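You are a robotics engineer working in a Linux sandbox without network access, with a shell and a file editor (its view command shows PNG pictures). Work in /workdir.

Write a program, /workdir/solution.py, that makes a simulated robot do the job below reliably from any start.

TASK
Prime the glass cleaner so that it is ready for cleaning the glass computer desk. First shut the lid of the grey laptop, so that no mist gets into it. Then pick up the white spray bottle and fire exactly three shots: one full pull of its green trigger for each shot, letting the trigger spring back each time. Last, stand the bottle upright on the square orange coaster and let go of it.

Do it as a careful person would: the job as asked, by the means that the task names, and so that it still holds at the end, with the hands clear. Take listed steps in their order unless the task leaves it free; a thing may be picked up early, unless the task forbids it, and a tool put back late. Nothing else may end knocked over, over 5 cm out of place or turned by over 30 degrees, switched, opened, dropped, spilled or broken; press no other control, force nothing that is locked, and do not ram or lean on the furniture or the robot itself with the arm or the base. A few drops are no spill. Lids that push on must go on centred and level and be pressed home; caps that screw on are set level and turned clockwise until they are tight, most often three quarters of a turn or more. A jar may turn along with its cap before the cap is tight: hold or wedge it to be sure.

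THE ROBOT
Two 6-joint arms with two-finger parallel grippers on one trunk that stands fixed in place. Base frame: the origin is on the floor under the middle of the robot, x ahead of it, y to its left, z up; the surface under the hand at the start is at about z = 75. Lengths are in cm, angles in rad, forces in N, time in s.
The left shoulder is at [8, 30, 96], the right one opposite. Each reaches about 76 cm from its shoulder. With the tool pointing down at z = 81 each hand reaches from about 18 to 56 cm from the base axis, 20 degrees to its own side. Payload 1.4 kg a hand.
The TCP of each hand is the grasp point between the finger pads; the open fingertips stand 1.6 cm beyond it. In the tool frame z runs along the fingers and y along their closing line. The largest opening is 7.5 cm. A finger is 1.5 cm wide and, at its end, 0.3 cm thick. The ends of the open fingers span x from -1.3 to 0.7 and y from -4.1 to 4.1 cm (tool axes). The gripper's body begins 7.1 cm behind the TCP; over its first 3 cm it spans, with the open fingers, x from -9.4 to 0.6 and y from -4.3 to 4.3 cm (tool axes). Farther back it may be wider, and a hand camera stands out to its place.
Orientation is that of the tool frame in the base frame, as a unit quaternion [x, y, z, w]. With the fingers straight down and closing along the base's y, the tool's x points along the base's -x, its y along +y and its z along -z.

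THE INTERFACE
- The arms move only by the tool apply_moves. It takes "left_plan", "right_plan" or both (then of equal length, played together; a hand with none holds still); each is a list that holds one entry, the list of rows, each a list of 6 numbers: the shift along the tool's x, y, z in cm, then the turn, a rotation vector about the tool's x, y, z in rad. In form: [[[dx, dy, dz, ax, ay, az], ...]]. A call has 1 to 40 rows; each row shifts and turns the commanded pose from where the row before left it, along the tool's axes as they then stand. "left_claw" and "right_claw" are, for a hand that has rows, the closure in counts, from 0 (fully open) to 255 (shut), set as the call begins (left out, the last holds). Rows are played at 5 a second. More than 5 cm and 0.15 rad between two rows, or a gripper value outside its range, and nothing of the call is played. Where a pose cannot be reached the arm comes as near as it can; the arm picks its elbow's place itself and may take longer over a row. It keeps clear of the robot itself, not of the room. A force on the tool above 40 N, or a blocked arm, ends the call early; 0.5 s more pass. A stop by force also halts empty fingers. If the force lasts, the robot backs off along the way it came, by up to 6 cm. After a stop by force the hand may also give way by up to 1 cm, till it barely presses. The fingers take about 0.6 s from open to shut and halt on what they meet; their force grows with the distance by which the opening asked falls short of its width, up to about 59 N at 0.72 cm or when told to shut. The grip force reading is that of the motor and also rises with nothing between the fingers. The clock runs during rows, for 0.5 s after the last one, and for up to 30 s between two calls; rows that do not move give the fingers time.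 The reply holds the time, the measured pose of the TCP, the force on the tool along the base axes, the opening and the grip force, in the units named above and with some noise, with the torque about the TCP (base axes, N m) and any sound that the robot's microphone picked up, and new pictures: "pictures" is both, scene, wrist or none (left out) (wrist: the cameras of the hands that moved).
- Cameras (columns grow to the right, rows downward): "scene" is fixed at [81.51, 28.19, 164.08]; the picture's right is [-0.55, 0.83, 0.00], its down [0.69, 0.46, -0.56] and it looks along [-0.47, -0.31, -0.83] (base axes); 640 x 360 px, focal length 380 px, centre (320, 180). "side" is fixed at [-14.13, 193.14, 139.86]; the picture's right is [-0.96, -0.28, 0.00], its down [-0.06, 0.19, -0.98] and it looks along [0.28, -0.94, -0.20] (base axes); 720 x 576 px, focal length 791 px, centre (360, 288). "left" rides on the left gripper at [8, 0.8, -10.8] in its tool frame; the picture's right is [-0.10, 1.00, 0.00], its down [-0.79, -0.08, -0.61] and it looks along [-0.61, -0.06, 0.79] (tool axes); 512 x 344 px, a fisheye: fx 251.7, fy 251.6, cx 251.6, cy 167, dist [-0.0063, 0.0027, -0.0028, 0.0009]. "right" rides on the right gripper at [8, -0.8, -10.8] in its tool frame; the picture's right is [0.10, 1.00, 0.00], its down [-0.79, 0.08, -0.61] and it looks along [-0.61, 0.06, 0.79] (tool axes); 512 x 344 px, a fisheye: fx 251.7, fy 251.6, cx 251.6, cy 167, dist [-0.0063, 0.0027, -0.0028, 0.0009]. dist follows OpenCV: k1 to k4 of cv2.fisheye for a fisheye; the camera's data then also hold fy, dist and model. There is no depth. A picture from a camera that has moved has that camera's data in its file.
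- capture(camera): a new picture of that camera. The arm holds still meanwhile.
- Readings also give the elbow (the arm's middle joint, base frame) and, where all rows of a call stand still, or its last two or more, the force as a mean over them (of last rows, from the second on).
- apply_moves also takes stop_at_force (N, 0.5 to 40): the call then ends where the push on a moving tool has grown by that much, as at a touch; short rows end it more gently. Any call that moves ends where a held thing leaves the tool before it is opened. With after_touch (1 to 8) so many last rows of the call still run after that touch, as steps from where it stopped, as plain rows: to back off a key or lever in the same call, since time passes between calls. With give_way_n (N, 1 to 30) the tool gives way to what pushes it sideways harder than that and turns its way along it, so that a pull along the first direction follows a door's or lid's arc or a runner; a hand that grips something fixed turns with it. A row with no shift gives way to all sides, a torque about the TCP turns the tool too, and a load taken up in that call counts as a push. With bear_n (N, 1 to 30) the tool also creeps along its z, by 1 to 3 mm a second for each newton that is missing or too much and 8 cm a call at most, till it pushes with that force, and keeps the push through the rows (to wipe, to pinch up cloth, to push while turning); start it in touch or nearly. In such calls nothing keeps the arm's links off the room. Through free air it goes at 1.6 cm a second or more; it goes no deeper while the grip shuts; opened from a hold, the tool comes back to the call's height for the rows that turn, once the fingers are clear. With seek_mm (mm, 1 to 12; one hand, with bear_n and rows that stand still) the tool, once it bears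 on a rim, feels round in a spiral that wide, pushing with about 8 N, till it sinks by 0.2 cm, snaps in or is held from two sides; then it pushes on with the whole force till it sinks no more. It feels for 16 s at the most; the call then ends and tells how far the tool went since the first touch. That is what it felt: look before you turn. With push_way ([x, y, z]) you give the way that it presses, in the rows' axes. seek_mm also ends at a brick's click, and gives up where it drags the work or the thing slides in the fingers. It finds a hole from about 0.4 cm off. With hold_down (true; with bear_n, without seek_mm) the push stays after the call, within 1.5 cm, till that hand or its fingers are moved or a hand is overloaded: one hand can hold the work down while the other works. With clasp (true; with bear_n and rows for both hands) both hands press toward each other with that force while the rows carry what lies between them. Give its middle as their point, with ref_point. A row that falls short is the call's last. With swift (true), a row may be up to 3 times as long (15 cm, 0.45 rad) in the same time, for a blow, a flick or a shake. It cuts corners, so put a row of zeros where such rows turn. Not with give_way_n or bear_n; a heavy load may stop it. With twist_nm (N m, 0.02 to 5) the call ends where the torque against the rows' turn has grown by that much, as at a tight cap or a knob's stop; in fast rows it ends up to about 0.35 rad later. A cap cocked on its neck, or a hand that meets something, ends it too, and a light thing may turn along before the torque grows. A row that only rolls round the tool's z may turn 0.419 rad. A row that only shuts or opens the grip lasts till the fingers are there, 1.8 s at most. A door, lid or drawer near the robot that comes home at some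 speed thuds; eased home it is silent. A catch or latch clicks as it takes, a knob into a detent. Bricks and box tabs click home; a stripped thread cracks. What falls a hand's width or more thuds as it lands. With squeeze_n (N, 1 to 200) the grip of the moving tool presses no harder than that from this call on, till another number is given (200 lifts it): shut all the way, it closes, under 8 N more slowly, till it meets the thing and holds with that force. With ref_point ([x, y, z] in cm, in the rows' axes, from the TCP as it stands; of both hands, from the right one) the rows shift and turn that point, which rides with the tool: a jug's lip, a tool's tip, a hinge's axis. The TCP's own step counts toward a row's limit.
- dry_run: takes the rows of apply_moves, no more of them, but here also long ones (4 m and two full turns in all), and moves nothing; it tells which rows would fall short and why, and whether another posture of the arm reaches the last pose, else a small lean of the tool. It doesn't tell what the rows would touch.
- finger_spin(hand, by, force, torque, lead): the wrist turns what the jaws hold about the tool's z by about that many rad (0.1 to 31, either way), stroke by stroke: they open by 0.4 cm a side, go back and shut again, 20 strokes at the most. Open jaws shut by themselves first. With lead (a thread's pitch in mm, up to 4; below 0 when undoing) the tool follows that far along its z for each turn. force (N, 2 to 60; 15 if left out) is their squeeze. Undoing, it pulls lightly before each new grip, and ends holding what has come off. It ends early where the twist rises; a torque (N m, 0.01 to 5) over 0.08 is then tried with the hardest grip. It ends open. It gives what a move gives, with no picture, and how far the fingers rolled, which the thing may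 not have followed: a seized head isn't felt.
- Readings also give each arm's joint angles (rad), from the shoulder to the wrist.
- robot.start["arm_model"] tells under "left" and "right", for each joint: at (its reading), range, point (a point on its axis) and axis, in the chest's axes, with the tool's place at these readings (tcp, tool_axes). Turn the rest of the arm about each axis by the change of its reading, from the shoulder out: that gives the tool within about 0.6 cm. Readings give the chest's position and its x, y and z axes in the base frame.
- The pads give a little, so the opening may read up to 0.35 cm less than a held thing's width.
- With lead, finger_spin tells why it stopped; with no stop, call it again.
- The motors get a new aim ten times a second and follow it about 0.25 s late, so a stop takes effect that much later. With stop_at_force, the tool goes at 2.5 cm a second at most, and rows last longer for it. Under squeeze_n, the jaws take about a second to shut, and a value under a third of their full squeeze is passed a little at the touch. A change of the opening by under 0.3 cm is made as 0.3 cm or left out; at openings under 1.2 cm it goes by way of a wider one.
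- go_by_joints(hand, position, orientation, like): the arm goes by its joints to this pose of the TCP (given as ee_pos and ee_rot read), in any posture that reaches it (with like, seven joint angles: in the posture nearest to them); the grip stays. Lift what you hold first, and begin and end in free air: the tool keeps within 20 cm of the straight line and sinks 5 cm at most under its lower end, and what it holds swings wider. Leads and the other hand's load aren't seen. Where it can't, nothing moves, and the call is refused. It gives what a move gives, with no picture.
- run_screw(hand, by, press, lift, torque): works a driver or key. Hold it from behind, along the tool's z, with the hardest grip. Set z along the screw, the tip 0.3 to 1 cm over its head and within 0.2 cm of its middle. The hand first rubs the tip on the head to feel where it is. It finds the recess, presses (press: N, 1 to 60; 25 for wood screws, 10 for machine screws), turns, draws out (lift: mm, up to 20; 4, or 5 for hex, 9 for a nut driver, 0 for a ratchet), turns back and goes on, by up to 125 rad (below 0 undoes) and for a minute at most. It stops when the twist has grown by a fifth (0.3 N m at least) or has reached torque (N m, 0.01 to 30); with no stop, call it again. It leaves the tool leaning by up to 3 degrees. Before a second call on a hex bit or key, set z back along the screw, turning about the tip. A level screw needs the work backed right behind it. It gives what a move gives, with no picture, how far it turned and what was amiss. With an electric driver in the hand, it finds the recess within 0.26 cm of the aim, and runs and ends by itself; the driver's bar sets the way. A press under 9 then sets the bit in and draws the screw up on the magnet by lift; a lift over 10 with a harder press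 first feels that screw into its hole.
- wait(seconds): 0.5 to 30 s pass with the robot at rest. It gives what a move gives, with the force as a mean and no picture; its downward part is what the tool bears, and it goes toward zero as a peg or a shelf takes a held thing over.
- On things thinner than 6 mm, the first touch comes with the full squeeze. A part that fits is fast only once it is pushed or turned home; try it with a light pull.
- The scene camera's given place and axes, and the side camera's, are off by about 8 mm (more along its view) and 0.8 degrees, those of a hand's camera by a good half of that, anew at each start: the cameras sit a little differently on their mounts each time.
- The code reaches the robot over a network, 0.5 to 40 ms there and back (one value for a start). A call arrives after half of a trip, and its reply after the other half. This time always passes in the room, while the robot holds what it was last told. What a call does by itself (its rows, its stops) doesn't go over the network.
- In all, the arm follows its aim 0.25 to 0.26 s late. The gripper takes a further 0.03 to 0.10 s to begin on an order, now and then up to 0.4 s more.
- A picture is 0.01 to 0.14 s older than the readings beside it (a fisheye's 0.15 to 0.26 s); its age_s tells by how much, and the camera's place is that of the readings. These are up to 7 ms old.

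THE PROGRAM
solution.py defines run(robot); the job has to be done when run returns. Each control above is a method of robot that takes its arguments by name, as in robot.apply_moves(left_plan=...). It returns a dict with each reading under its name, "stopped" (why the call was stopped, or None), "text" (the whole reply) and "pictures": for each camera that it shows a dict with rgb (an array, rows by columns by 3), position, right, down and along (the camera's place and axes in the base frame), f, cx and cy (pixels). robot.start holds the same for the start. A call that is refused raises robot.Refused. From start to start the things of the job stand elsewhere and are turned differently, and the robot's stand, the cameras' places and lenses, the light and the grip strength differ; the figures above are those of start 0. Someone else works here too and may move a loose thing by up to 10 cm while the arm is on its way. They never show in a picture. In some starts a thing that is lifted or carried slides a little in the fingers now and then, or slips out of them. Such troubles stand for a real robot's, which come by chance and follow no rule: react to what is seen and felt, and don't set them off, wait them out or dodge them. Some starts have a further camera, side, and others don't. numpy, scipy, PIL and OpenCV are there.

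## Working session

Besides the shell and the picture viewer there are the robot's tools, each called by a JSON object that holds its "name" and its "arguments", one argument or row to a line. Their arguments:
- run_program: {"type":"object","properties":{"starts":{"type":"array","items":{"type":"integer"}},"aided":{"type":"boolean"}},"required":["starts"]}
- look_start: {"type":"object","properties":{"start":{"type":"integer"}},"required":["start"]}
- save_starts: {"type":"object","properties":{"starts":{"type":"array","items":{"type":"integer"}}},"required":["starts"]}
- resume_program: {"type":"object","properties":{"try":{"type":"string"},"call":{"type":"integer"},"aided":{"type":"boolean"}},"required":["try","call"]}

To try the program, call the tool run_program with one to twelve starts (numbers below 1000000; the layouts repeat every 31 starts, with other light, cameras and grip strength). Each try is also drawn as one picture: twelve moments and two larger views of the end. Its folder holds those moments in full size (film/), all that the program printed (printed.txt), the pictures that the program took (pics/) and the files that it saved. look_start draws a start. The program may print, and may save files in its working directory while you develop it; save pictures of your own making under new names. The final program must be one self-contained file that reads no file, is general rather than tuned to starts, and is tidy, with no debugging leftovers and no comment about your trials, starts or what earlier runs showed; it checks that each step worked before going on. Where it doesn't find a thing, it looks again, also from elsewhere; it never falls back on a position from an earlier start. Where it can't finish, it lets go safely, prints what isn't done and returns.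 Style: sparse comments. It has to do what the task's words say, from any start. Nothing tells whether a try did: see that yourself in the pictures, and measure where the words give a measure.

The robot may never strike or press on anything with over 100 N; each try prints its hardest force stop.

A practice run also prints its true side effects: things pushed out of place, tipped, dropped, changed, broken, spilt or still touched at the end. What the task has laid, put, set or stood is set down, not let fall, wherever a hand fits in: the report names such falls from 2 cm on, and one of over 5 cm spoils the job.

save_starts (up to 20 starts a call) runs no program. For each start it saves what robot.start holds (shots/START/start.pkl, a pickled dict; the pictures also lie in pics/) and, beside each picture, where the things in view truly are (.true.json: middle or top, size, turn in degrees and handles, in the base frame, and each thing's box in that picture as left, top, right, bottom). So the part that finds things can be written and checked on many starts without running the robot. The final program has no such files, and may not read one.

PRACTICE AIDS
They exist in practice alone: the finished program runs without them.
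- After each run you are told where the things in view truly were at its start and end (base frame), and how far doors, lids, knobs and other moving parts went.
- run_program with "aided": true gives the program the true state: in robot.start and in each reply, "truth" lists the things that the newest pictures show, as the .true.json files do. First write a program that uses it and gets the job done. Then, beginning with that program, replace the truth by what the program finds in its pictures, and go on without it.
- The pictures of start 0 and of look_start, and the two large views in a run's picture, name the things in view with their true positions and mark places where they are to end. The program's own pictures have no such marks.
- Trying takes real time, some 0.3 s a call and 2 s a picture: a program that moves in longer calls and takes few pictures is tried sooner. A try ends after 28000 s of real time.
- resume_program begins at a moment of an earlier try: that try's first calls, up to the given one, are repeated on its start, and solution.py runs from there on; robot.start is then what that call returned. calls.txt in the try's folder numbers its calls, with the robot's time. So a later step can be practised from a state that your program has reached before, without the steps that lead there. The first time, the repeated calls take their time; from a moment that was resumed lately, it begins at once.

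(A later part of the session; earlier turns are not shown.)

```bash
cd /workdir; cat solution.py | sed -n 1,420p
```

```text
"""Shut the laptop, fire three shots from the spray bottle, and stand it on the coaster.

One hand holds the bottle by its head while the other pinches the trigger against the neck.
Lengths are in cm and angles in rad, in the base frame unless said otherwise.
"""
import contextlib
import copy
import itertools

import cv2
import numpy as np
from scipy.ndimage import map_coordinates
from scipy.optimize import minimize
from scipy.spatial import ConvexHull
from scipy.spatial.transform import Rotation

DESK = 75.0
UP = np.array([0.0, 0.0, 1.0])
DEG = np.pi / 180
norm = np.linalg.norm


class Trouble(Exception):
    """A step did not work out."""


class Lost(Trouble):
    def __init__(self):
        super().__init__("I do not see the bottle where it was")


class Stopped(Trouble):
    """A move ended before its last row."""


# ---------------------------------------------------------------- geometry

def unit(v):
    return v / (norm(v, axis=-1, keepdims=True) + 1e-12)


def rot(v):
    angle = norm(v)
    x, y, z = unit(np.asarray(v, float))
    k = np.array([[0, -z, y], [z, 0, -x], [-y, x, 0]])
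    return np.eye(3) + np.sin(angle) * k + (1 - np.cos(angle)) * k @ k


def rotvec(matrix):
    return Rotation.from_matrix(matrix).as_rotvec()


def wrap(angle):
    return (angle + np.pi) % (2 * np.pi) - np.pi


def bearing(v):
    return np.arctan2(v[1], v[0])


def polish(worth, x, steps):
    simplex = x + np.vstack([np.zeros(len(x)), np.diag(steps)])
    return minimize(lambda x: -worth(x), x, method="Nelder-Mead",
                    options={"initial_simplex": simplex, "xatol": 0.01, "fatol": 5e-4}).x


class Pose:
    """A place and three axes. `a @ b` is pose b given in the frame of a."""

    def __init__(self, p, axes):
        self.p, self.axes = np.array(p, float), np.array(axes, float)

    def __matmul__(self, other):
        return Pose(self.out(other.p), self.axes @ other.axes)

    def inverse(self):
        return Pose(-self.p @ self.axes, self.axes.T)

    def out(self, points):
        return self.p + np.asarray(points, float) @ self.axes.T

    def into(self, points):
        return (np.asarray(points, float) - self.p) @ self.axes

    def moved(self, shift):
        return Pose(self.p + shift, self.axes)

    def turned(self, turn, about):
        r = rot(turn)
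        return Pose(about + r @ (self.p - about), r @ self.axes)

    def back(self, distance):
        return self.moved(-distance * self.axes[:, 2])

    def span(self, other, lever=30.0):
        return max(norm(self.p - other.p), lever * norm(rotvec(self.axes.T @ other.axes)))

    @property
    def yaw(self):
        return bearing(self.axes[:, 0])

    @property
    def tilt(self):
        return np.arccos(min(1.0, self.axes[2, 2]))


def standing(x, y, yaw, z=DESK):
    return Pose([x, y, z], rot(yaw * UP))


def aimed(p, heading, pitch):
    """The tool at p, pointing along heading and pitched down, with its camera below."""
    return Pose(p, rot(heading * UP) @ rot([0, np.pi / 2 + pitch, 0]))


class Arm:
    JOINTS = [0, 1, 3, 4, 5, 6]

    def __init__(self, start, side):
        model = start["arm_model"][side]
        chest = Pose(start["chest position"], np.array(start["chest axes"]).T)
        self.zero = np.array(model["at"])[self.JOINTS]
        self.low, self.high = np.array(model["range"])[self.JOINTS].T
        self.points = chest.out(model["point"])[self.JOINTS]
        self.axes = unit(np.array(model["axis"])[self.JOINTS] @ chest.axes.T)
        self.tool = chest @ Pose(model["tcp"], np.array(model["tool_axes"]).T)

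    def chain(self, q):
        link, points, axes = Pose(np.zeros(3), np.eye(3)), [], []
        for point, axis, turn in zip(self.points, self.axes, q - self.zero):
            points.append(link.out(point))
            axes.append(link.axes @ axis)
            link = link.turned(axes[-1] * turn, points[-1])
        return link @ self.tool, np.array(points), np.array(axes)

    def pose(self, q):
        return self.chain(q)[0]

    def solve(self, goal, q=None, margin=0.05):
        """Joint angles that reach the pose, or None."""
        q = self.zero if q is None else q
        for _ in range(40):
            tool, points, axes = self.chain(q)
            error = np.r_[goal.p - tool.p, 20 * rotvec(goal.axes @ tool.axes.T)]
            if np.abs(error).max() < 0.01:
                return q
            jac = np.c_[np.cross(axes, tool.p - points), 20 * axes].T
            step = np.linalg.solve(jac.T @ jac + 0.5 * np.eye(6), jac.T @ error)
            step *= min(1.0, 0.4 / np.abs(step).max())
            q, before = np.clip(q + step, self.low + margin, self.high - margin), q
            if np.abs(q - before).max() < 1e-4:
                break
        return None

    def slack(self, *goals):
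        """The least room that any joint has at these poses; negative if one is out of reach."""
        room, q = np.inf, None
        for goal in goals:
            q = self.solve(goal, q)
            if q is None:
                return -1.0
            room = min(room, (q - self.low).min(), (self.high - q).min())
        return room

    def route(self, q, goals):
        """The joint path of straight moves through the poses as far as it goes, and whether that is all the way."""
        path = [q]
        for goal in goals:
            first = self.pose(path[-1])
            turn = rotvec(goal.axes @ first.axes.T)
            for f in np.linspace(0, 1, int(first.span(goal) / 2) + 2)[1:]:
                q = self.solve(Pose(first.p + f * (goal.p - first.p), rot(f * turn) @ first.axes), path[-1], 0.03)
                if q is None:
                    return path, False
                path.append(q)
        return path, True


# ---------------------------------------------------------------- pictures

def sample(image, px):
    px = px.astype(np.float32)
    return cv2.remap(image, px[..., 0], px[..., 1], cv2.INTER_LINEAR, borderMode=cv2.BORDER_REPLICATE)


def blur(image, sigma):
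    return cv2.GaussianBlur(image, (0, 0), sigma)


def ridge_index(normal):
    return np.round(np.arctan2(normal[..., 1], normal[..., 0]) / np.pi * 6).astype(int) % 6


class View:
    """One picture with its lens, its colour maps and its edge maps in six directions."""

    def __init__(self, picture):
        self.colour = blur(np.asarray(picture["rgb"], np.float32)[..., :3], 0.6)
        self.size = np.array(self.colour.shape[1::-1])
        u, _, vt = np.linalg.svd(np.array([picture["right"], picture["down"], picture["along"]]).T)
        self.eye = Pose(picture["position"], u @ vt)
        self.f = np.array([picture["f"], picture.get("fy", picture["f"])], float)
        self.centre = np.array([picture["cx"], picture["cy"]], float) - 0.5
        self.dist = picture["dist"] if picture.get("model") == "fisheye" else None

        r, g, b = np.moveaxis(self.colour, -1, 0)
        cyan = np.minimum(g, (g + b) / 2) - np.maximum(0, b - g)
        orange_hue = np.clip(2.2 - abs((g - b) / np.maximum(r - b, 1) - 0.47) / 0.18, 0, 1)
        self.tints = {"green": np.clip((cyan - r) / (cyan + r + 25) / 0.35, 0, 1),
                      "orange": np.clip((r - b) / (r + b + 25) / 0.35, 0, 1) * orange_hue}
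        log = np.log(self.colour + 25)
        gx, gy = cv2.Sobel(log, -1, 1, 0) / 8, cv2.Sobel(log, -1, 0, 1) / 8
        self.ridges = np.array([np.minimum(1, norm(gx * np.cos(a) + gy * np.sin(a), axis=2) / 0.25)
                                for a in np.arange(6) * np.pi / 6], np.float32)
        self.bright, self.busy = log.mean(2), blur(self.ridges.max(0), 1.0)
        self.cache = {}

    def seen_from(self, eye):
        view = copy.copy(self)
        view.eye = eye
        return view

    def bend(self, t):
        return t * np.polyval([*self.dist[::-1], 1], t * t)

    def project(self, points):
        q = self.eye.into(points)
        if self.dist is None:
            return q[..., :2] / np.maximum(q[..., 2:], 1e-3) * self.f + self.centre
        r = norm(q[..., :2], axis=-1, keepdims=True) + 1e-9
        return q[..., :2] / r * self.bend(np.minimum(np.arctan2(r, q[..., 2:]), 1.7)) * self.f + self.centre

    def rays(self, px):
        m = (np.asarray(px, float) - self.centre) / self.f
        t = r = norm(m, axis=-1, keepdims=True) + 1e-9
        if self.dist is None:
            t = np.arctan(r)
        else:
            for _ in range(4):
                t = t + r - self.bend(t)
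        return np.concatenate([m / r * np.sin(t), np.cos(t)], -1) @ self.eye.axes.T

    def shows(self, px, margin=3):
        return ((px >= margin) & (px <= self.size - 1 - margin)).all(-1)

    def across(self, points, normals):
        """Pixels of edge points, the edge's normal there, and pixels per cm along it."""
        px = self.project(points)
        step = (self.project(points + 0.05 * normals) - px) / 0.05
        return px, unit(step), norm(step, axis=-1)


# ---------------------------------------------------------------- finding things

def best_of(hits):
    """Of tuples that begin with a quality, the best."""
    return max(hits, key=lambda hit: hit[0], default=(0.0, None))


def ring(a, b, z, power=2.0, n=20):
    t = np.arange(n) * 2 * np.pi / n
    c, s = np.cos(t), np.sin(t)
    return np.c_[a * np.sign(c) * abs(c) ** (2 / power), b * np.sign(s) * abs(s) ** (2 / power), np.full(n, z)]


def slab(half_width, *profile):
    return np.array([[x, y, z] for x, z in profile for y in (-half_width, half_width)])


def rim(x0, x1, half_width, step):
    """Points round a rectangle, and their outward normals."""
    corners = np.array([[x0, -half_width, 0], [x1, -half_width, 0], [x1, half_width, 0], [x0, half_width, 0]])
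    pairs = [(a + f * (b - a), np.cross(unit(b - a), UP)) for a, b in zip(corners, np.roll(corners, -1, 0))
             for f in np.linspace(0.06, 0.94, int(norm(b - a) / step) + 2)]
    return np.array(pairs).transpose(1, 0, 2)


class Shape:
    """Fits a thing's outline to a picture. Edges of kind PLAIN are any edges; the others bound its tint.

    A subclass gives outline(view, pose, step): visible points, outward normals, kinds and weights.
    """

    PLAIN, TINTED, EXTRA = 1, 2, 3
    PIVOT = np.zeros(3)
    JUDGED, INSET, STEP = (TINTED,), 0.35, 0.6

    def scale(self, view, pose):
        return view.f[0] / norm(pose.out(self.PIVOT) - view.eye.p)

    def slide(self, view, pose, span):
        """Shift the thing across the line of sight to where it matches best."""
        points, normals, kind, weight = self.outline(view, pose, self.STEP)
        px, normal, _ = view.across(points, normals)
        scale = self.scale(view, pose)
        k = max(1, int(scale / 5))
        if (self.TINT, k) not in view.cache:
            small = [cv2.resize(m, None, fx=1 / k, fy=1 / k, interpolation=cv2.INTER_AREA)
                     for m in (view.tints[self.TINT], *view.ridges)]
            small[1:] = [cv2.dilate(m, np.ones((3, 3))) for m in small[1:]]
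            view.cache[self.TINT, k] = [np.pad(blur(m, 0.9), 300, constant_values=m.min()) for m in small]
        tint, *ridges = view.cache[self.TINT, k]
        n, inset = int(span * scale / k) + 1, max(1.5 * k, self.INSET * scale)

        def patch(image, at):
            corner = np.round((at + 0.5) / k - 0.5).astype(int) + 300 - n
            i, j = np.clip(corner, 0, np.array(image.shape[::-1]) - 2 * n - 1)
            return image[j:j + 2 * n + 1, i:i + 2 * n + 1]

        score = np.zeros((2 * n + 1, 2 * n + 1), np.float32)
        for part in self.JUDGED:
            mine = (kind == part) & view.shows(px, -n * k)
            for at, out, w in zip(px[mine], normal[mine], weight[mine] / max(weight[kind == part].sum(), 25)):
                if part == self.PLAIN:
                    score += w * (0.5 * patch(ridges[ridge_index(out)], at) - patch(tint, at - 2 * inset * out))
                else:
                    score += w * np.clip(patch(tint, at - inset * out) - patch(tint, at + inset * out), -0.3, 0.8)
        j, i = np.unravel_index(score.argmax(), score.shape)
        pivot = pose.out(self.PIVOT)
        ray = view.rays(view.project(pivot) + k * np.array([i - n, j - n]))
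        return score[j, i], pose.moved(view.eye.p + ray * view.f[0] / scale - pivot)

    def edges_near(self, view, px, normal, kind, reach):
        """How far the best fitting edge lies from each outline pixel, and how well it fits."""
        s = np.arange(-reach - 2, reach + 2.01, 0.5)
        strip = px[:, None] + normal[:, None] * s[:, None]
        colour, tint = sample(view.colour, strip), sample(view.tints[self.TINT], strip)
        a, b, s = colour[:, 5:-3], colour[:, 3:-5], s[4:-4]
        edge = norm(a - b, axis=2) / (25 + 0.075 * (a + b).sum(2))
        inner, outer = tint[:, :-8], tint[:, 8:]
        sharp = np.minimum(1, edge / 0.25) * np.minimum(1, 0.6 + 0.4 * edge)
        tinted = np.clip(0.15 + (inner - outer) / 0.5, 0, 1) * sharp
        fit = np.where((kind == self.PLAIN)[:, None], np.minimum(1, edge / 0.7) * (1 - inner), tinted)
        fit[:, 1:-1] *= (edge[:, 1:-1] >= edge[:, :-2]) & (edge[:, 1:-1] > edge[:, 2:])
        fit[:, [0, -1]] = 0
        i, k = np.arange(len(px)), (fit * np.exp(-0.75 * (s / reach) ** 2)).argmax(1).clip(1, len(s) - 2)
        before, peak, after = edge[i, k - 1], edge[i, k], edge[i, k + 1]
        offset = s[k] + 0.5 * np.clip(0.5 * (before - after) / np.minimum(before - 2 * peak + after, -1e-6), -1, 1)
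        return offset, fit[i, k] * view.shows(px)

    def refine(self, view, guess):
        """Fit all six degrees of freedom; gives a quality from 0 to 1 and the pose."""
        lean = 4 * DEG if view.dist is not None else 2 * DEG
        pose, prior = guess, np.diag(1 / np.array([3, 3, 3, lean, lean, 12 * DEG]) ** 2)
        widest = min(12, 3 * self.INSET * self.scale(view, pose))
        for reach in np.maximum(2, np.round(widest * np.array([1, 0.75, 0.5, 0.33, 0.25, 0, 0]))):
            points, normals, kind, weight = self.outline(view, pose, max(0.4 * self.STEP, 2 / self.scale(view, pose)))
            if len(points) < 10:
                return 0.0, guess
            px, normal, scale = view.across(points, normals)
            offset, fit = self.edges_near(view, px, normal, kind, reach)
            pivot = pose.out(self.PIVOT)
            jac = np.c_[normals, np.cross(points - pivot, normals)] * scale[:, None]
            drift = np.r_[pivot - guess.out(self.PIVOT), rotvec(pose.axes @ guess.axes.T)]
            trust, x = fit * weight * np.where(kind == self.TINTED, 0.5, 0.2), np.zeros(6)
            for _ in range(6):
                w = trust / (1 + ((offset - jac @ x) / (0.25 * reach + 0.2)) ** 2) ** 2
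                x = np.linalg.solve(jac.T @ (jac * w[:, None]) + prior, jac.T @ (w * offset) - prior @ drift)
            pose = pose.turned(x[3:], pivot).moved(x[:3])
        hits = weight * fit / (1 + ((offset - jac @ x) / 1.2) ** 2)
        due = weight * np.where(view.shows(px), 1, 0.3)
        return self.judge([hits[kind == part].sum() / max(25, due[kind == part].sum()) for part in self.JUDGED]), pose

    def judge(self, shares):
        return np.prod(shares) ** (1 / len(shares))

    def best(self, view, seeds, span, tries=4):
        """The best fit that starts from one of the seeds: (quality, pose)."""
        slid = sorted((self.slide(view, seed, span) for seed in seeds), key=lambda hit: -hit[0])
        return best_of(self.refine(view, pose) for _, pose in slid[:tries])

    def search(self, view, yaws, z=DESK):
        """The best fit anywhere on the desk where the picture has the thing's tint."""
        places = np.array(list(itertools.product(range(26, 65, 6), range(-42, 37, 6), [z])))
        px = view.project(places + self.PIVOT)
        clear = cv2.distanceTransform((blur(view.tints[self.TINT], 1.0) < 0.35).astype(np.uint8), cv2.DIST_L2, 3)
        near = sample(clear, px[None])[0] < 4.5 * view.f[0] / norm(places + self.PIVOT - view.eye.p, axis=1)
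        seeds = [standing(x, y, yaw * DEG, z) for x, y, _ in places[near & view.shows(px)] for yaw in yaws]
        return self.best(view, seeds, 4.5, tries=12)


class Bottle(Shape):
    """The bottle's frame has x along the nozzle and z up from its foot."""

    TINT, JUDGED = "green", (Shape.PLAIN, Shape.TINTED)
    PIVOT = COLLAR = np.array([0.0, 0.0, 22.0])
    TOP = 26.9

    def __init__(self):
        body = [ring(4.82, 2.49, 0, 2.86), ring(5.25, 2.9, 0.8, 2.86), ring(5.25, 2.9, 10.3, 2.86),
                ring(4.77, 2.48, 11.6, 2.86), ring(3.72, 2.14, 13.7, 2.44), ring(2.24, 2.03, 16.5),
                ring(1.41, 1.41, 18.2), ring(1.39, 1.39, 20.84)]
        white = [np.vstack(body[:5])] + [np.vstack(body[i:i + 2]) for i in (4, 5, 6)] + [
            slab(1.15, (-1.51, 23.65), (1.37, 23.89), (4.39, 24.84), (4.39, 26.96), (-2.18, 26.64), (-3.08, 26.1)),
            slab(1.15, (-3.99, 23.04), (-3.36, 22.49), (-1.51, 23.65), (-2.58, 26.1), (-3.08, 26.1))]
        green = [np.vstack([ring(1.65, 1.65, z) for z in (20.84, 22.61)]),
                 np.vstack([ring(1.03, 1.03, z, n=12) for z in (22.61, 24.2)]),
                 slab(0.71, (4.3, 25.16), (5.85, 25.16), (5.85, 26.69), (4.3, 26.69)),
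                 slab(0.61, (3.16, 24.8), (3.95, 22.09), (4.7, 22.09), (3.91, 24.8)),
                 slab(0.61, (3.95, 22.09), (4.7, 22.09), (4.38, 20.11), (3.82, 20.11))]
        self.kinds = [self.PLAIN] * len(white) + [self.TINTED] * len(green)
        self.faces, edges = [], []
        for corners in white + green:
            hull = ConvexHull(corners)
            self.faces.append(np.unique(hull.equations.round(6), axis=0))
            normals = hull.equations[:, :3]
            for i, j in np.ndindex(hull.neighbors.shape):
                k, triangle = hull.neighbors[i, j], corners[hull.simplices[i]]
                if k > i and normals[i] @ normals[k] < 0.99999:
                    edges.append([triangle[j - 1], triangle[j - 2], normals[i], normals[k]])
        self.edges = np.array(edges)
        x = np.linspace(-4.89, 4.89, 13)
        y = 2.9 * (1 - abs(x / 5.25) ** 2.86) ** (1 / 2.86)
        label = np.vstack([np.c_[x, y, 0 * x + 1.27], np.c_[x, y, 0 * x + 9.94][::-1]])
        self.seams = np.vstack([np.stack([loop, np.roll(loop, 1, 0)], 1) for loop in (body[-1], label)])

    def cast(self, eye, targets):
        """What the ray to each target meets (the label counts as EXTRA), and how far away."""
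        rays = unit(targets - eye)
        depth, kind = np.full(len(rays), 1e6), np.zeros(len(rays), int)
```

```bash
cd /workdir; sed -n 420,800p solution.py
```

```text
        depth, kind = np.full(len(rays), 1e6), np.zeros(len(rays), int)
        for faces, part in zip(self.faces, self.kinds):
            slope = rays @ faces[:, :3].T
            t = -(faces[:, :3] @ eye + faces[:, 3]) / np.where(abs(slope) < 1e-9, 1e-9, slope)
            enter, leave = np.where(slope < 0, t, -np.inf).max(1), np.where(slope >= 0, t, np.inf).min(1)
            hit = (enter > 0) & (enter < leave) & (enter < depth)
            depth[hit], kind[hit] = enter[hit], part
        x, y, z = (eye + rays * depth[:, None]).T
        kind[(kind > 0) & (y > 0) & (abs(x) < 4.89) & (z > 1.27) & (z < 9.94)] = self.EXTRA
        return kind, depth

    def outline(self, view, pose, step):
        eye = pose.into(view.eye.p)
        facing = ((self.edges[:, :1] - eye) * self.edges[:, 2:]).sum(2)
        lines = np.vstack([self.edges[facing.prod(1) < 0, :2], self.seams])
        along = lines[:, 1] - lines[:, 0]
        spacing = step * np.where(lines[:, :, 2].min(1) < 18, 2, 1)
        count = np.maximum(1, np.round(norm(along, axis=1) / spacing)).astype(int)
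        i = np.repeat(np.arange(len(lines)), count)
        points = lines[i, 0] + along[i] * np.concatenate([(np.arange(n) + 0.5) / n for n in count])[:, None]
        normals = np.cross(unit(points - eye), along[i])
        weight = np.minimum(1, norm(normals, axis=1) / count[i] / step)
        normals = unit(normals)
        (a, depth_a), (b, depth_b) = (self.cast(eye, points + side * normals) for side in (0.06, -0.06))
        keep = (a != b) & (np.minimum(depth_a, depth_b) > norm(points - eye, axis=1) - 1.2)
        normals[a > b] *= -1
        return pose.out(points[keep]), normals[keep] @ pose.axes.T, np.maximum(a, b)[keep], weight[keep]

    def track(self, view, guess, span, turns=(0,), ranges=(1,)):
        collar = guess.out(self.COLLAR)
        return self.best(view, [guess.turned(turn * DEG * UP, collar).moved((collar - view.eye.p) * (far - 1))
                                for turn in turns for far in ranges], span)

    def find(self, view):
        quality, pose = self.search(view, range(0, 360, 30))
        if pose is None:
            return quality, pose
        return best_of([(quality, pose), self.track(view, pose, 1.5, (0, 45, -45, 90, -90, 135, -135, 180))])


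class NearBottle(Bottle):
    """The bottle from close by: its green parts count most, since its white fades against bright light."""

    def judge(self, shares):
        return np.dot(shares, (0.3, 0.7))


class Coaster(Shape):
    """The coaster's top face; the bottle at `cover`, if any, hides a part of it."""

    TINT, THICKNESS = "orange", 0.4

    def __init__(self, bottle, cover=None):
        self.bottle, self.cover = bottle, cover

    def outline(self, view, pose, step):
        points, normals = rim(-4.75, 4.75, 4.75, step)
        points, normals = pose.out(points), normals @ pose.axes.T
        keep = np.ones(len(points), bool)
        if self.cover is not None:
            eye, targets = self.cover.into(view.eye.p), self.cover.into(points - 0.4 * normals)
            keep = self.bottle.cast(eye, targets)[1] > norm(targets - eye, axis=1)
        return points[keep], normals[keep], np.full(keep.sum(), self.TINTED), np.ones(keep.sum())

    def find(self, view):
        return self.search(view, range(0, 90, 18), DESK + self.THICKNESS)


class Laptop:
    """The open laptop: a dark, even screen and a dark, busy keyboard, both framed in even grey.

    Its frame lies in the middle of the deck, with x toward the hinge.
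    """

    DECK, HINGE = DESK + 4.8, np.array([11.3, 0.0, 0.4])
    SCREEN, KEYS, PALM = (-21.5, -0.9, 15.0), (-1.35, 8.3, 13.75), (-11.5, -1.35, 16.0)

    def __init__(self):
        self.parts = []
        for x0, x1, half in (self.SCREEN, self.KEYS, self.PALM):
            points, normals = rim(x0, x1, half, 2.5)
            area = list(itertools.product(np.linspace(x0 + 2, x1 - 2, 4), np.linspace(2 - half, half - 2, 11), [0]))
            self.parts.append((points + normals * np.array([0.5, 1.5, -0.5, -1.5])[:, None, None], np.array(area)))

    def match(self, view, pose, angle, shifts=np.zeros((1, 3))):
        def seen(image, frame, points):
            return sample(image, view.project(frame.out(points).reshape(-1, 3) + shifts[:, None]))

        def contrast(frame, rims):
            outer, inner = np.split(seen(view.bright, frame, rims), 2, axis=1)
            return np.tanh((outer - inner) / 0.15).mean(1)

        def busy(frame, area):
            return np.tanh(seen(view.busy, frame, area) / 0.2).mean(1)

        lid = pose @ Pose(self.HINGE, rot([0, angle, 0]))
        screen, keys, palm = self.parts
        return (contrast(lid, screen[0]) + contrast(pose, keys[0]) - busy(lid, screen[1]) - busy(pose, palm[1])
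                + 0.3 * busy(pose, keys[1])) / 2

    def refine(self, view, guess, angle):
        def posed(x):
            return guess.turned(x[3:6], guess.p).moved(x[:3])

        def worth(x):
            return self.match(view, posed(x), x[6])[0] - 3 * x[3:5] @ x[3:5] - 0.5 * x[5] ** 2

        x = np.r_[np.zeros(6), angle]
        for size in (1.0, 0.4):
            x = polish(worth, x, size * np.array([1, 1, 1, 0.04, 0.04, 0.05, 0.08]))
        return worth(x), posed(x), x[6]

    def find(self, view):
        """(quality, pose, angle of the lid). The deck is level, so its seeming tilt is put down to the camera."""
        shifts = np.array(list(itertools.product(range(48, 83, 2), range(-14, 33, 2), np.arange(-7.5, 8, 1.5))))
        seeds = []
        for angle in np.array([50, 60, 72, 85]) * DEG:
            score = self.match(view, standing(0, 0, 0, self.DECK), angle, shifts)
            seeds += [(score[i], standing(0, 0, 0, self.DECK).moved(shifts[i]), angle) for i in np.argsort(-score)[:3]]
        seeds.sort(key=lambda seed: -seed[0])
        quality, pose, angle = best_of(self.refine(view, pose, angle) for _, pose, angle in seeds[:6])
        pose = pose.turned(np.cross(pose.axes[:, 2], UP), view.eye.p)
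        return quality, standing(*pose.p[:2], np.clip(pose.yaw / 2, -0.3, 0.3), self.DECK), angle


# ---------------------------------------------------------------- the hands

class Hand:
    """One arm, steered in joint space so that friction and sag can be made up for."""

    FRICTION = np.array([0.15, 0.4, 0.42, 0.35, 0.3, 0.2]) * DEG
    WEIGHT = 8.0
    STIFFNESS = np.array([80, 80, 80, 15, 15, 15]) * 100.0
    # Edges of an open finger in the tool's frame: both ends, and how many points to match.
    FINGER = [[(0.79, 3.95, 1.6), (0.79, 4.47, -1.37), 14], [(0.79, 4.47, -1.37), (0.79, 5.99, -5.09), 16],
              [(0.79, 5.99, -5.09), (0.79, 6.1, -6.2), 4], [(0.79, 3.66, 1.4), (0.79, 4.09, -6.15), 14],
              [(-0.34, 3.79, 1.65), (-1.66, 3.81, 0.4), 6], [(-1.66, 3.81, 0.4), (-3.16, 3.91, -1.3), 6],
              [(-3.16, 3.91, -1.3), (-4.46, 3.97, -3.0), 6]]

    def __init__(self, robot, side):
        self.robot, self.side, self.other = robot, side, None
        self.sign = 1 if side == "left" else -1
        self.arm = Arm(robot.start, side)
        self.read(robot.start)
        self.meant = self.aim = self.q
        self.trim, self.droop, self.way, self.load = np.zeros(6), np.zeros(6), np.zeros(6), 0.0
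        self.mount, self.finger_views = np.zeros(6), []
        self.ways_out, self.clicks = [], 0
        if side in robot.start["pictures"]:
            self.calibrate(View(robot.start["pictures"][side]))

    def read(self, reply):
        self.q = np.array(reply[self.side + "_joint angles"])[Arm.JOINTS]
        self.pose, self.gap = self.arm.pose(self.q), reply[self.side + "_finger_gap"]

    @property
    def empty(self):
        return self.gap < 1.5

    def check_grip(self):
        if self.load > 0.5 and self.empty:
            raise Trouble("the bottle slipped out of the hand")

    def listen(self, reply):
        self.clicks += any("click" in line for line in reply["text"].splitlines() if line.startswith("heard"))
        return reply

    def offset(self, q, load):
        """How far the motors must aim beyond q with this share of the bottle's weight."""
        tool, points, axes = self.arm.chain(q)
        sag = self.WEIGHT * np.cross(axes, tool.p - points)[:, 2] / self.STIFFNESS
        return self.trim + self.FRICTION * self.way + load * (sag + self.droop)

    def steer(self, q, load):
        """Take q as the next joint angles to be reached; gives the angles that the motors must aim at."""
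        self.way = np.where(abs(q - self.meant) > 0.05 * DEG, np.sign(q - self.meant), self.way)
        self.meant, self.load = q, load
        return np.clip(q + self.offset(q, load), self.arm.low + 0.005, self.arm.high - 0.005)

    def take_in(self, reply):
        """Note the readings after a move. A stop resets both hands' commanded poses, so these are set anew."""
        self.read(self.listen(reply))
        self.other.read(reply)
        if reply["stopped"] or "out of reach" in reply["text"]:
            self.way, self.meant = np.zeros(6), self.q
            for hand in sorted((self, self.other), key=lambda hand: -hand.load):
                hand.aim = hand.q
                with contextlib.suppress(self.robot.Refused):
                    hand.read(hand.hop(hand.meant, 0.0 if hand.empty else hand.load))
            raise Stopped(f"the {self.side} arm stopped early ({reply['stopped'] or 'out of reach'})")

    def play(self, rows, claw=None, **options):
        if claw is not None:
            options[self.side + "_claw"] = claw
        self.take_in(self.robot.apply_moves(**{self.side + "_plan": [rows]}, **options))

    def hop(self, q, load):
        aim = self.steer(q, load)
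        goal = self.arm.pose(aim)
        reply = self.robot.go_by_joints(hand=self.side, position=goal.p.tolist(), like=np.insert(self.q, 2, 0).tolist(),
                                        orientation=Rotation.from_matrix(goal.axes).as_quat().tolist())
        self.aim = aim
        return reply

    def glide(self, steps):
        """Play the steps, each a pair of joint angles and load, as rows."""
        rows, aim = [], self.aim
        for i, step in enumerate(steps, 1):
            tool, aim = self.arm.pose(aim), self.steer(*step)
            ahead = tool.inverse() @ self.arm.pose(aim)
            parts = int(max(norm(ahead.p) / 4.5, norm(rotvec(ahead.axes)) / 0.14)) + 1
            turn = rotvec(ahead.axes) / parts
            rows += [[*(ahead.p / parts @ rot(k * turn)).tolist(), *turn.tolist()] for k in range(parts)]
            if i == len(steps) or len(rows) > 34:
                self.play(rows)
                rows, self.aim = [], aim

    def follow(self, path, speed=15.0, load=None, free=True):
        """Run along a joint path from self.meant. Free moves teach the arm's offsets; moves into touch do not."""
        path, first = np.array(path), self.load
        last = first if load is None else load
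        poses = [self.arm.pose(q) for q in path]
        lengths = np.cumsum([0] + [a.span(b) + 1e-6 for a, b in zip(poses, poses[1:])])

        def steps(count, eased):
            shares = np.arange(1, count + 1) / count
            if eased:
                shares = (1 - np.cos(np.pi * shares)) / 2
            angles = np.array([np.interp(shares * lengths[-1], lengths, column) for column in path.T]).T
            return list(zip(angles, first + shares * (last - first)))

        # A loaded arm sticks under short rows and then counts as blocked.
        if min(first, last) > 0.5 and lengths[-1] < 6:
            for step in steps(int(lengths[-1] / 1.5) + 1, False):
                self.take_in(self.hop(*step))
        else:
            self.glide(steps(int(2.5 * np.pi * (lengths[-1] + 3 * abs(last - first)) / speed) + 1, last == first))
        self.read(self.listen(self.robot.wait(seconds=0.5)))
        self.check_grip()
        if free:
            if self.load > 0.5:
                self.droop = self.droop + self.meant - self.q
            else:
                self.trim = self.trim + self.meant - self.q
            self.meant = self.q

    def move(self, *goals, within=None, **options):
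        """Straight lines through the poses; `within` asks for the last to be met that closely."""
        path, whole = self.arm.route(self.meant, goals)
        if not whole:
            raise Trouble(f"the {self.side} arm cannot reach {goals[-1].p.round()}")
        self.follow(path, **options)
        for _ in range(4):
            if within is None or self.pose.span(goals[-1], 10) < within:
                break
            self.follow([self.meant, path[-1]], speed=10)

    def swing(self, *choices):
        """A long move through free air to the first pose in reach, straight if the joints allow it."""
        for goal in choices:
            end = self.arm.solve(goal)
            if end is not None:
                path, whole = self.arm.route(self.meant, [goal])
                return self.follow(path if whole else np.linspace(self.meant, end, 16))
        raise Trouble(f"the {self.side} arm cannot reach {choices[0].p.round()}")

    def withdraw(self):
        """Leave the work by the first of the noted ways that is in reach, or by the last as far as it goes."""
        if self.ways_out:
            routes = [self.arm.route(self.meant, way) for way in self.ways_out]
            self.follow(next((path for path, whole in routes if whole), routes[-1][0]), speed=9, load=0.0)
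        self.ways_out = []

    def fingers(self, closure, seconds=1.0, **options):
        self.play([[0.0] * 6] * round(5 * seconds), claw=closure, **options)

    def calibrate(self, view):
        """Find how the camera truly sits on the hand, from the edges of the open fingers."""
        self.finger_views.append(view.ridges)
        ridges = np.mean(self.finger_views, axis=0)
        view = view.seen_from(self.pose.inverse() @ view.eye)
        points, along = np.array([[side * (a + (i + 0.5) / n * np.subtract(b, a)), side * np.subtract(b, a)]
                                  for side in np.array([[1, 1, 1], [1, -1, 1]])
                                  for a, b, n in self.FINGER for i in range(n)]).transpose(1, 0, 2)
        way = ridge_index(view.across(points, along)[1][:, ::-1] * [-1, 1])
        coarse, fine = (np.array([blur(m, sigma) for m in ridges]) for sigma in (1.5, 0.6))
        shifts = np.array(list(itertools.product(np.arange(-1.32, 1.33, 0.12), repeat=3)))
        px = np.clip(np.round(view.project(points - shifts[:, None])), 0, view.size - 1).astype(int)
        score = coarse[way, px[..., 1], px[..., 0]].mean(1) - 0.01 * (shifts ** 2).sum(1)
        x = np.r_[shifts[score.argmax()], 0, 0, 0]

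        def worth(x):
            px = view.seen_from(view.eye.turned(x[3:] / 100, view.eye.p).moved(x[:3])).project(points)
            match = map_coordinates(fine, [way, px[:, 1], px[:, 0]], order=1).mean()
            return match - 0.01 * x[:3] @ x[:3] - 0.008 * x[3:] @ x[3:]

        self.mount = polish(worth, x, [0.06] * 3 + [0.4] * 3) / [1, 1, 1, 100, 100, 100]

    def look(self, calibrate=False):
        view = View(self.listen(self.robot.capture(camera=self.side))["pictures"][self.side])
        if calibrate and self.gap > 7.2 and len(self.finger_views) < 6:
            self.calibrate(view)
        shift, turn = self.mount.reshape(2, 3) @ self.pose.axes.T
        return view.seen_from(view.eye.turned(turn, view.eye.p).moved(shift))


# ---------------------------------------------------------------- the job

def head_grasp(pitch, heading):
    """The tool's pose on the bottle's head, in the bottle's frame: heading 0 is from behind."""
    return aimed([-0.3 * np.cos(heading), 0, 25.0], heading, pitch)


def trigger_pinch(hand):
    """The pose of the tool that spans trigger and neck, in the bottle's frame."""
    return aimed([1.7, 0.5 * hand.sign, 19.4], -hand.sign * np.pi / 2, 0)


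def stand_off(tool, distance):
    return tool.moved(distance * (0.35 * UP - unit(tool.axes[:, 2] * [1, 1, 0])))


def orbit(hand, tool):
    """The way to a grasp: from above on the arm's own side, round the bottle, to just before the head."""
    off = wrap(bearing(tool.axes[:, 2]) - bearing(tool.p - hand.arm.points[0]))
    detour = np.clip(off, -35 * DEG, 35 * DEG) - off
    return [stand_off(tool, 6.5 + 3.5 * f).turned(detour * f * UP, tool.p).moved(4.5 * f * UP)
            for f in (1, 2 / 3, 1 / 3, 0)]


def ways_from_head(hand, tool):
    low = orbit(hand, tool)[::-1]
    return [[tool.moved(5 * UP), low[-1]], low]


def upright(bottle, z=None):
    """The same bottle without its lean, the collar staying in place."""
    foot = bottle.out(Bottle.COLLAR) - Bottle.COLLAR
    return standing(foot[0], foot[1], bottle.yaw, foot[2] if z is None else z)


def apart(a, b):
    return norm((a.p - b.p)[:2])


class Job:
    SHOTS = 3
    HOVER, CARRY, SPRAY = 2.5, 3.5, 4.0

    def __init__(self, robot):
        self.robot = robot
        self.hands = left, right = Hand(robot, "left"), Hand(robot, "right")
        left.other, right.other = right, left
        self.bottle_shape, self.near_shape, self.laptop_shape = Bottle(), NearBottle(), Laptop()
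        self.laptop = self.lid_angle = self.bottle = self.coaster = None
        self.holder = self.grasp = self.floor = None
        self.awake = self.lid_shut = self.placed = False

    @property
    def shots(self):
        """The trigger clicks once at the end of each full pull."""
        return sum(hand.clicks for hand in self.hands) if self.lid_shut else 0

    @property
    def lane(self):
        """The x of the free strip of desk in front of the laptop."""
        return self.laptop.p[0] - 24

    # ---- looking

    def rest(self, hand):
        hand.swing(aimed([30, 40 * hand.sign, 109], 5 * DEG * hand.sign, 50 * DEG))

    def clear(self, hand):
        if abs(hand.pose.p[1]) < 30:
            self.rest(hand)

    def wake(self):
        for hand in self.hands:
            hand.move(hand.pose.moved([0, 7 * hand.sign, 0]), speed=10)
            self.rest(hand)
```

```bash
cd /workdir; sed -n 800,1160p solution.py
```

```text
            self.rest(hand)
            hand.look(calibrate=True)
        self.awake = True

    def fixed_views(self, camera):
        if camera in self.robot.start["pictures"]:
            yield View(self.robot.capture(camera=camera)["pictures"][camera])

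    def hand_views(self, hands, stations):
        for (y, heading, pitch), hand in itertools.product(stations, hands):
            self.clear(hand.other)
            hand.swing(aimed([31, y * hand.sign, 109], -heading * DEG * hand.sign, pitch * DEG))
            yield hand.look(calibrate=True)

    def desk_views(self):
        yield from self.fixed_views("scene")
        yield from self.hand_views(self.hands, [(22, 30, 57)])
        yield from self.fixed_views("side")
        yield from self.hand_views(self.hands, [(32, 25, 52), (12, 50, 60), (24, 0, 60)])
        for hand in self.hands:
            self.rest(hand)
        yield from self.fixed_views("scene")

    def find(self, what, finder, views, sure, likely):
        """Look from one place after another till a fit is sure; else take the best if it is likely."""
        best = (0.0,)
        for view in views:
            best = best_of([best, finder(view)])
            if best[0] >= sure:
                break
        if best[0] < likely:
            raise Trouble(f"I cannot find the {what}")
        return best[1:]

    def find_bottle(self):
        bottle, = self.find("bottle standing on the desk", self.bottle_shape.find, self.desk_views(), 0.52, 0.42)
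        self.bottle = upright(bottle, DESK)

    def find_coaster(self):
        shape = Coaster(self.bottle_shape, self.bottle)
        self.coaster, = self.find("coaster", shape.find, self.desk_views(), 0.7, 0.45)

    def sight(self, hand, expected, span, turns=(0,), calibrate=False):
        """The bottle as this hand's camera sees it. The farther from the expected place, the better the fit must be."""
        for ranges in ((1,), (0.85, 1, 1.18)):
            quality, bottle = self.near_shape.track(hand.look(calibrate), expected, span, turns, ranges)
            if quality > min(0.27, 0.17 + 0.03 * norm(bottle.out(Bottle.COLLAR) - expected.out(Bottle.COLLAR))):
                return bottle
        raise Lost

    # ---- the lid

    def shut_lid(self):
        stations = [(22, 25, 50), (16, 5, 42), (30, 20, 42)]
        if self.laptop is None:
            views = itertools.chain(*(self.hand_views([hand], stations) for hand in self.hands))
            self.laptop, self.lid_angle = self.find("open laptop", self.laptop_shape.find, views, 0.5, 0.35)
        hand = self.hands[int(self.laptop.p[1] < 0)]
        self.clear(hand.other)
        for radius in (18, 16, 14):
            felt_shut = self.push_lid(hand, radius)
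            quality, *still_open = self.laptop_shape.find(next(self.hand_views([hand], stations)))
            if quality > 0.4:
                self.laptop, self.lid_angle = still_open
            elif felt_shut:
                self.lid_shut = True
                hand.clicks = hand.other.clicks = 0
                return self.rest(hand)
        raise Trouble("the lid did not shut")

    def push_lid(self, hand, radius):
        """Hook the fingers over the lid and ease it down; tells whether they came to rest at a shut lid's height."""
        hinge, angle = self.laptop @ Pose(Laptop.HINGE + [0, 9 * hand.sign, 0], np.eye(3)), self.lid_angle
        edge = rot([0, angle, 0]) @ [-23, 0, 0]
        before = hinge @ aimed(edge + [-14, 0, 9], 0, 30 * DEG)
        for depth, pitch in zip(np.linspace(7.5, 3.5, 9), np.linspace(32, 12, 9) * DEG):
            over = hinge @ aimed(edge + [depth, 0, 3.5], 0, pitch)
            if hand.arm.slack(over) > 0.4:
                break

        def on_lid(a):
            return hinge @ aimed(rot([0, a, 0]) @ [-radius, 0, 2], 0, np.interp(a, [0, angle], [58 * DEG, pitch]))

        hand.fingers(255, 0.4, squeeze_n=20)
        hand.swing(before)
        hand.ways_out = [[before]]
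        hand.move(over)
        hand.move(*map(on_lid, np.linspace(angle - 15 * DEG, 14 * DEG, 4)), speed=6, free=False)
        hand.move(*map(on_lid, np.array([5, -3, -10]) * DEG), speed=0.5, free=False)
        height = hinge.into(hand.pose.p)[2]
        hand.move(on_lid(14 * DEG), speed=4, free=False)
        hand.withdraw()
        hand.fingers(0, 0.6)
        return 0.2 < height < 4.2

    # ---- holding the bottle

    def room(self, hand, bottle, grasp):
        """The joints' slack for taking and lifting the bottle, even if it stands a little farther off."""
        tool = bottle @ grasp
        way, lifted = orbit(hand, tool), tool.moved(self.CARRY * UP)
        return hand.arm.slack(way[0], way[-1], tool, lifted, lifted.moved(2.5 * unit(lifted.p - hand.arm.points[0])))

    def best_grasp(self, bottle, heading=0.0, skews=(0, -18, 18, -30, 30)):
        """(worth, hand, grasp). A skewed grasp is a last resort: the closing jaws turn the bottle into line."""
        options = []
        for hand, pitch, skew in itertools.product(self.hands[::-1], (40, 30, 22), skews):
            grasp = head_grasp(pitch * DEG, heading + skew * DEG)
            options.append((min(0.4, self.room(hand, bottle, grasp)) - abs(skew) / 100, hand, grasp))
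        return best_of(options)

    def plan_turn(self):
        """A place where the holder can leave the bottle so that it can be taken from behind."""
        def worth(place):
            room = min(self.room(self.holder, place, self.grasp), self.best_grasp(place, skews=(0,))[0])
            return room - (apart(place, self.coaster) < 13) - 0.002 * apart(place, self.bottle)

        return max((standing(self.lane, y, self.holder.sign * yaw * DEG)
                    for y in range(-16, 15, 6) for yaw in range(70, 115, 6)), key=worth)

    def take_bottle(self):
        """Pick the bottle up from behind its head, having turned it round first if it points at the robot."""
        for _ in range(3):
            self.find_bottle()
            self.find_coaster()
            behind, front = self.best_grasp(self.bottle), self.best_grasp(self.bottle, np.pi)
            if max(behind[0], front[0]) < -0.3:
                raise Trouble("neither hand can reach the bottle's head")
            if behind[0] > min(0.15, front[0]):
                return self.pick_up(*behind[1:])
            self.pick_up(*front[1:])
            self.carry(self.plan_turn(), self.HOVER)
            self.set_down()
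        raise Trouble("the bottle will not turn within reach")

    def first_sight(self, hand, tool):
        """Look from above and off the bottle's axis, where the head hides neither collar nor trigger."""
        headings = bearing(tool.p - hand.arm.points[0]) + np.arange(-36, 37, 18) * DEG
        for heading in sorted(headings, key=lambda h: abs(abs(wrap(h - bearing(tool.axes[:, 2]))) - 40 * DEG))[:3]:
            with contextlib.suppress(Lost):
                place = tool.p + rot(heading * UP) @ [-11, 0, 8]
                hand.swing(*(aimed(place, heading, pitch * DEG) for pitch in (48, 40, 32)))
                return self.sight(hand, self.bottle, 7, (0, -20, 20), calibrate=True)
        raise Lost

    def pick_up(self, hand, grasp):
        self.clear(hand.other)
        bottle = self.first_sight(hand, self.bottle @ grasp)
        hand.ways_out = [[hand.pose]]
        hand.move(*orbit(hand, bottle @ grasp), speed=10)
        for step in range(6):
            hand.ways_out = ways_from_head(hand, hand.pose)
            bottle, before = self.sight(hand, bottle, 4, (0, -12, 12)), bottle
            if apart(upright(bottle), upright(before)) > 3:
                raise Trouble("the bottle was moved")
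            if hand.pose.span(bottle @ grasp, 5) < 0.25 + 0.15 * step:
                break
            hand.move(stand_off(bottle @ grasp, 0 if step else 3), within=0.25, speed=8)
        else:
            raise Trouble("the fingers do not settle round the bottle's head")
        hand.fingers(255, 1.4, squeeze_n=200)
        if not 1.7 < hand.gap < 3.0:
            raise Trouble("the fingers did not close on the bottle's head")
        self.bottle = upright(self.sight(hand, bottle, 2, (0, -24, 24)))
        self.holder, self.floor, self.grasp = hand, self.bottle.p[2], self.bottle.inverse() @ hand.pose
        hand.droop = np.zeros(6)
        hand.move(self.tool_at(self.bottle, self.CARRY), load=1.0, speed=6, within=0.5)
        self.check_hold()

    def tool_at(self, place, height):
        return standing(place.p[0], place.p[1], place.yaw, self.floor + height) @ self.grasp

    def check_hold(self):
        """Make sure that the bottle is still in the hand, and allow for how far it has slid."""
        hand = self.holder
        seen = self.sight(hand, hand.pose @ self.grasp.inverse(), 3)
        collar = hand.pose.into(seen.out(Bottle.COLLAR))
        self.grasp = Pose(Bottle.COLLAR - self.grasp.axes @ collar, self.grasp.axes)
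        self.bottle = upright(hand.pose @ self.grasp.inverse())
        if self.grasp.p[2] > Bottle.TOP - 0.3:
            raise Trouble("the bottle has slid too far in the fingers")

    def carry(self, place, height):
        route, here = [], self.bottle
        for f in (1 / 4, 1 / 2, 3 / 4) if apart(here, place) > 4 else ():
            x, y, _ = here.p + f * (place.p - here.p)
            yaw = here.yaw + f * wrap(place.yaw - here.yaw)
            route.append(self.tool_at(standing(min(x, self.lane + 1), y, yaw), self.CARRY))
        self.holder.move(*route, self.tool_at(place, height), speed=8, within=0.35)
        self.check_hold()

    def set_down(self, height=0.0):
        """Lower the bottle till the hand stops sinking, hand its weight over, let go and leave."""
        hand = self.holder
        with contextlib.suppress(Trouble, self.robot.Refused):
            hand.move(self.tool_at(self.bottle, height + 0.3), speed=2.5, free=False)
        for _ in range(4):
            if hand.empty:
                break
            goal = self.tool_at(self.bottle, height - 0.2)
            with contextlib.suppress(Stopped):
                hand.move(goal, load=0.0, speed=2.5, free=False)
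            short = hand.pose.p[2] - goal.p[2]
            if short > -0.4 and hand.load == 0:
                break
            height += short
        self.let_go(hand)

    def let_go(self, hand):
        hand.ways_out, self.holder = ways_from_head(hand, hand.pose), None
        hand.fingers(0)
        hand.withdraw()
        self.rest(hand)

    # ---- spraying

    def plan_spray(self):
        holder, helper = self.holder, self.holder.other

        def worth(place):
            pinch = place.moved(self.SPRAY * UP) @ trigger_pinch(helper)
            room = min(0.3, helper.arm.slack(pinch, pinch.back(13)), holder.arm.slack(self.tool_at(place, self.SPRAY)))
            return room - 0.04 * (apart(place, self.coaster) < 12) - 0.001 * apart(place, self.bottle)

        return max((standing(self.lane, y, -holder.sign * yaw * DEG)
                    for y in range(-20, 21, 4) for yaw in range(10, 61, 10)), key=worth)

    def spray(self):
        self.carry(self.plan_spray(), self.SPRAY)
        hand = self.holder.other
        pinch, bottle = trigger_pinch(hand), self.bottle
        hand.swing(*((bottle @ pinch).back(distance).moved(UP) for distance in (13, 11, 9)))
        hand.ways_out = [[(bottle @ pinch).back(13)]]
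        for distance, span in zip((8, 4, 4, 4, 4), (7, 4, 3, 3, 3)):
            bottle = self.sight(hand, bottle, span, calibrate=distance > 4)
            goal = (bottle @ pinch).back(distance)
            if distance == 4 and hand.pose.span(goal, 6) < 0.3:
                break
            hand.move(goal, within=0.15, speed=7)
        hand.ways_out = [[(bottle @ pinch).back(13)]]
        hand.move(bottle @ pinch, within=0.3, speed=4)
        for _ in range(self.SHOTS + 4):
            if self.shots >= self.SHOTS:
                return hand.withdraw()
            bottle = self.sight(hand, bottle, 2)
            off = pinch.into(bottle.into(hand.pose.p))
            if (abs(off) > [0.65, 0.9, 0.7]).any():
                hand.move(bottle @ pinch, within=0.3, speed=3)
            else:
                self.fire(hand)
        raise Trouble("the fingers do not settle round the trigger")

    def fire(self, hand):
        before = self.shots
        hand.fingers(255, 1.6, squeeze_n=30)
        hand.fingers(0, 1.4)
        if self.shots == before:
            raise Trouble("the trigger did not click")
        self.holder.check_grip()

    # ---- placing

    def coaster_views(self, hand):
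        yield from self.fixed_views("scene")
        for heading in np.array([55, 35, 70]) * -hand.sign * DEG:
            over = aimed([*self.coaster.p[:2], 104], heading, 52 * DEG)
            station = over.moved(-26 * rot(heading * UP)[:, 0])
            if hand.arm.slack(station) > 0.1:
                hand.swing(station)
                yield hand.look()
        self.rest(hand)
        yield from self.fixed_views("side")

    def miss(self, hand, height):
        """The bottle and the level way from its foot to the coaster's middle, both from one picture."""
        def measure(view):
            quality, bottle = self.bottle_shape.track(view, self.bottle, 5, (0, -12, 12))
            other, coaster = Coaster(self.bottle_shape, bottle).find(view)
            if coaster is None:
                return (0.0,)
            ray = unit(bottle.p - view.eye.p)
            foot = bottle.p + ray * (coaster.p[2] + height - bottle.p[2]) * ray[2] / (ray[2] ** 2 + 0.1)
            return min(quality / 0.5, other / 0.6), bottle, (coaster.p - foot) * [1, 1, 0]

        return self.find("bottle and the coaster together", measure, self.coaster_views(hand), 1.0, 0.7)

    def place(self):
        holder, helper = self.holder, self.holder.other
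        self.rest(helper)
        for attempt in range(6):
            _, way = self.miss(helper, self.bottle.p[2] - self.floor - Coaster.THICKNESS)
            if attempt > 0 and norm(way) < 0.5 + 0.15 * attempt:
                break
            self.coaster = place = self.bottle.moved(way)
            if norm(way) > 3:
                self.rest(helper)
                places = [standing(*place.p[:2], -holder.sign * yaw * DEG) for yaw in range(0, 91, 10)]
                place = max(places, key=lambda place: self.room(holder, place, self.grasp))
            self.carry(place, self.HOVER)
        self.set_down(Coaster.THICKNESS)
        self.bottle = upright(self.bottle, DESK + Coaster.THICKNESS)
        bottle, way = self.miss(helper, 0.0)
        self.rest(helper)
        if norm(way) > 2.0 or bottle.tilt > 8 * DEG:
            raise Trouble("the bottle does not stand in the middle of the coaster")
        self.placed = True

    # ---- the whole

    def recover(self):
        """Get back to free hands, with the bottle standing."""
        for hand in self.hands:
            if hand is not self.holder and hand.ways_out:
                hand.fingers(0)
                hand.withdraw()
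                self.rest(hand)
        if self.holder is not None:
            if self.holder.empty:
                self.let_go(self.holder)
            else:
                self.bottle = upright(self.holder.pose @ self.grasp.inverse())
                self.set_down()

    def work(self):
        if not self.awake:
            self.wake()
        if not self.lid_shut:
            self.shut_lid()
        self.take_bottle()
        if self.shots < self.SHOTS:
            self.spray()
        self.place()

    def left_to_do(self):
        steps = {"the laptop's lid is not shut": self.lid_shut,
                 f"{self.shots} of {self.SHOTS} shots are fired": self.shots == self.SHOTS,
                 "the bottle is not on the coaster": self.placed}
        return [step for step, done in steps.items() if not done]


def run(robot):
    job = Job(robot)

    def attempt(step):
        try:
            step()
        except (Trouble, robot.Refused) as trouble:
            print(f"Setback: {trouble}.")
            return False
        return True

    for _ in range(12):
        if attempt(job.work) or not any(attempt(job.recover) for _ in range(3)):
            break
    undone = job.left_to_do()
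    print(f"Not done: {'; '.join(undone)}." if undone else "Done.")
```

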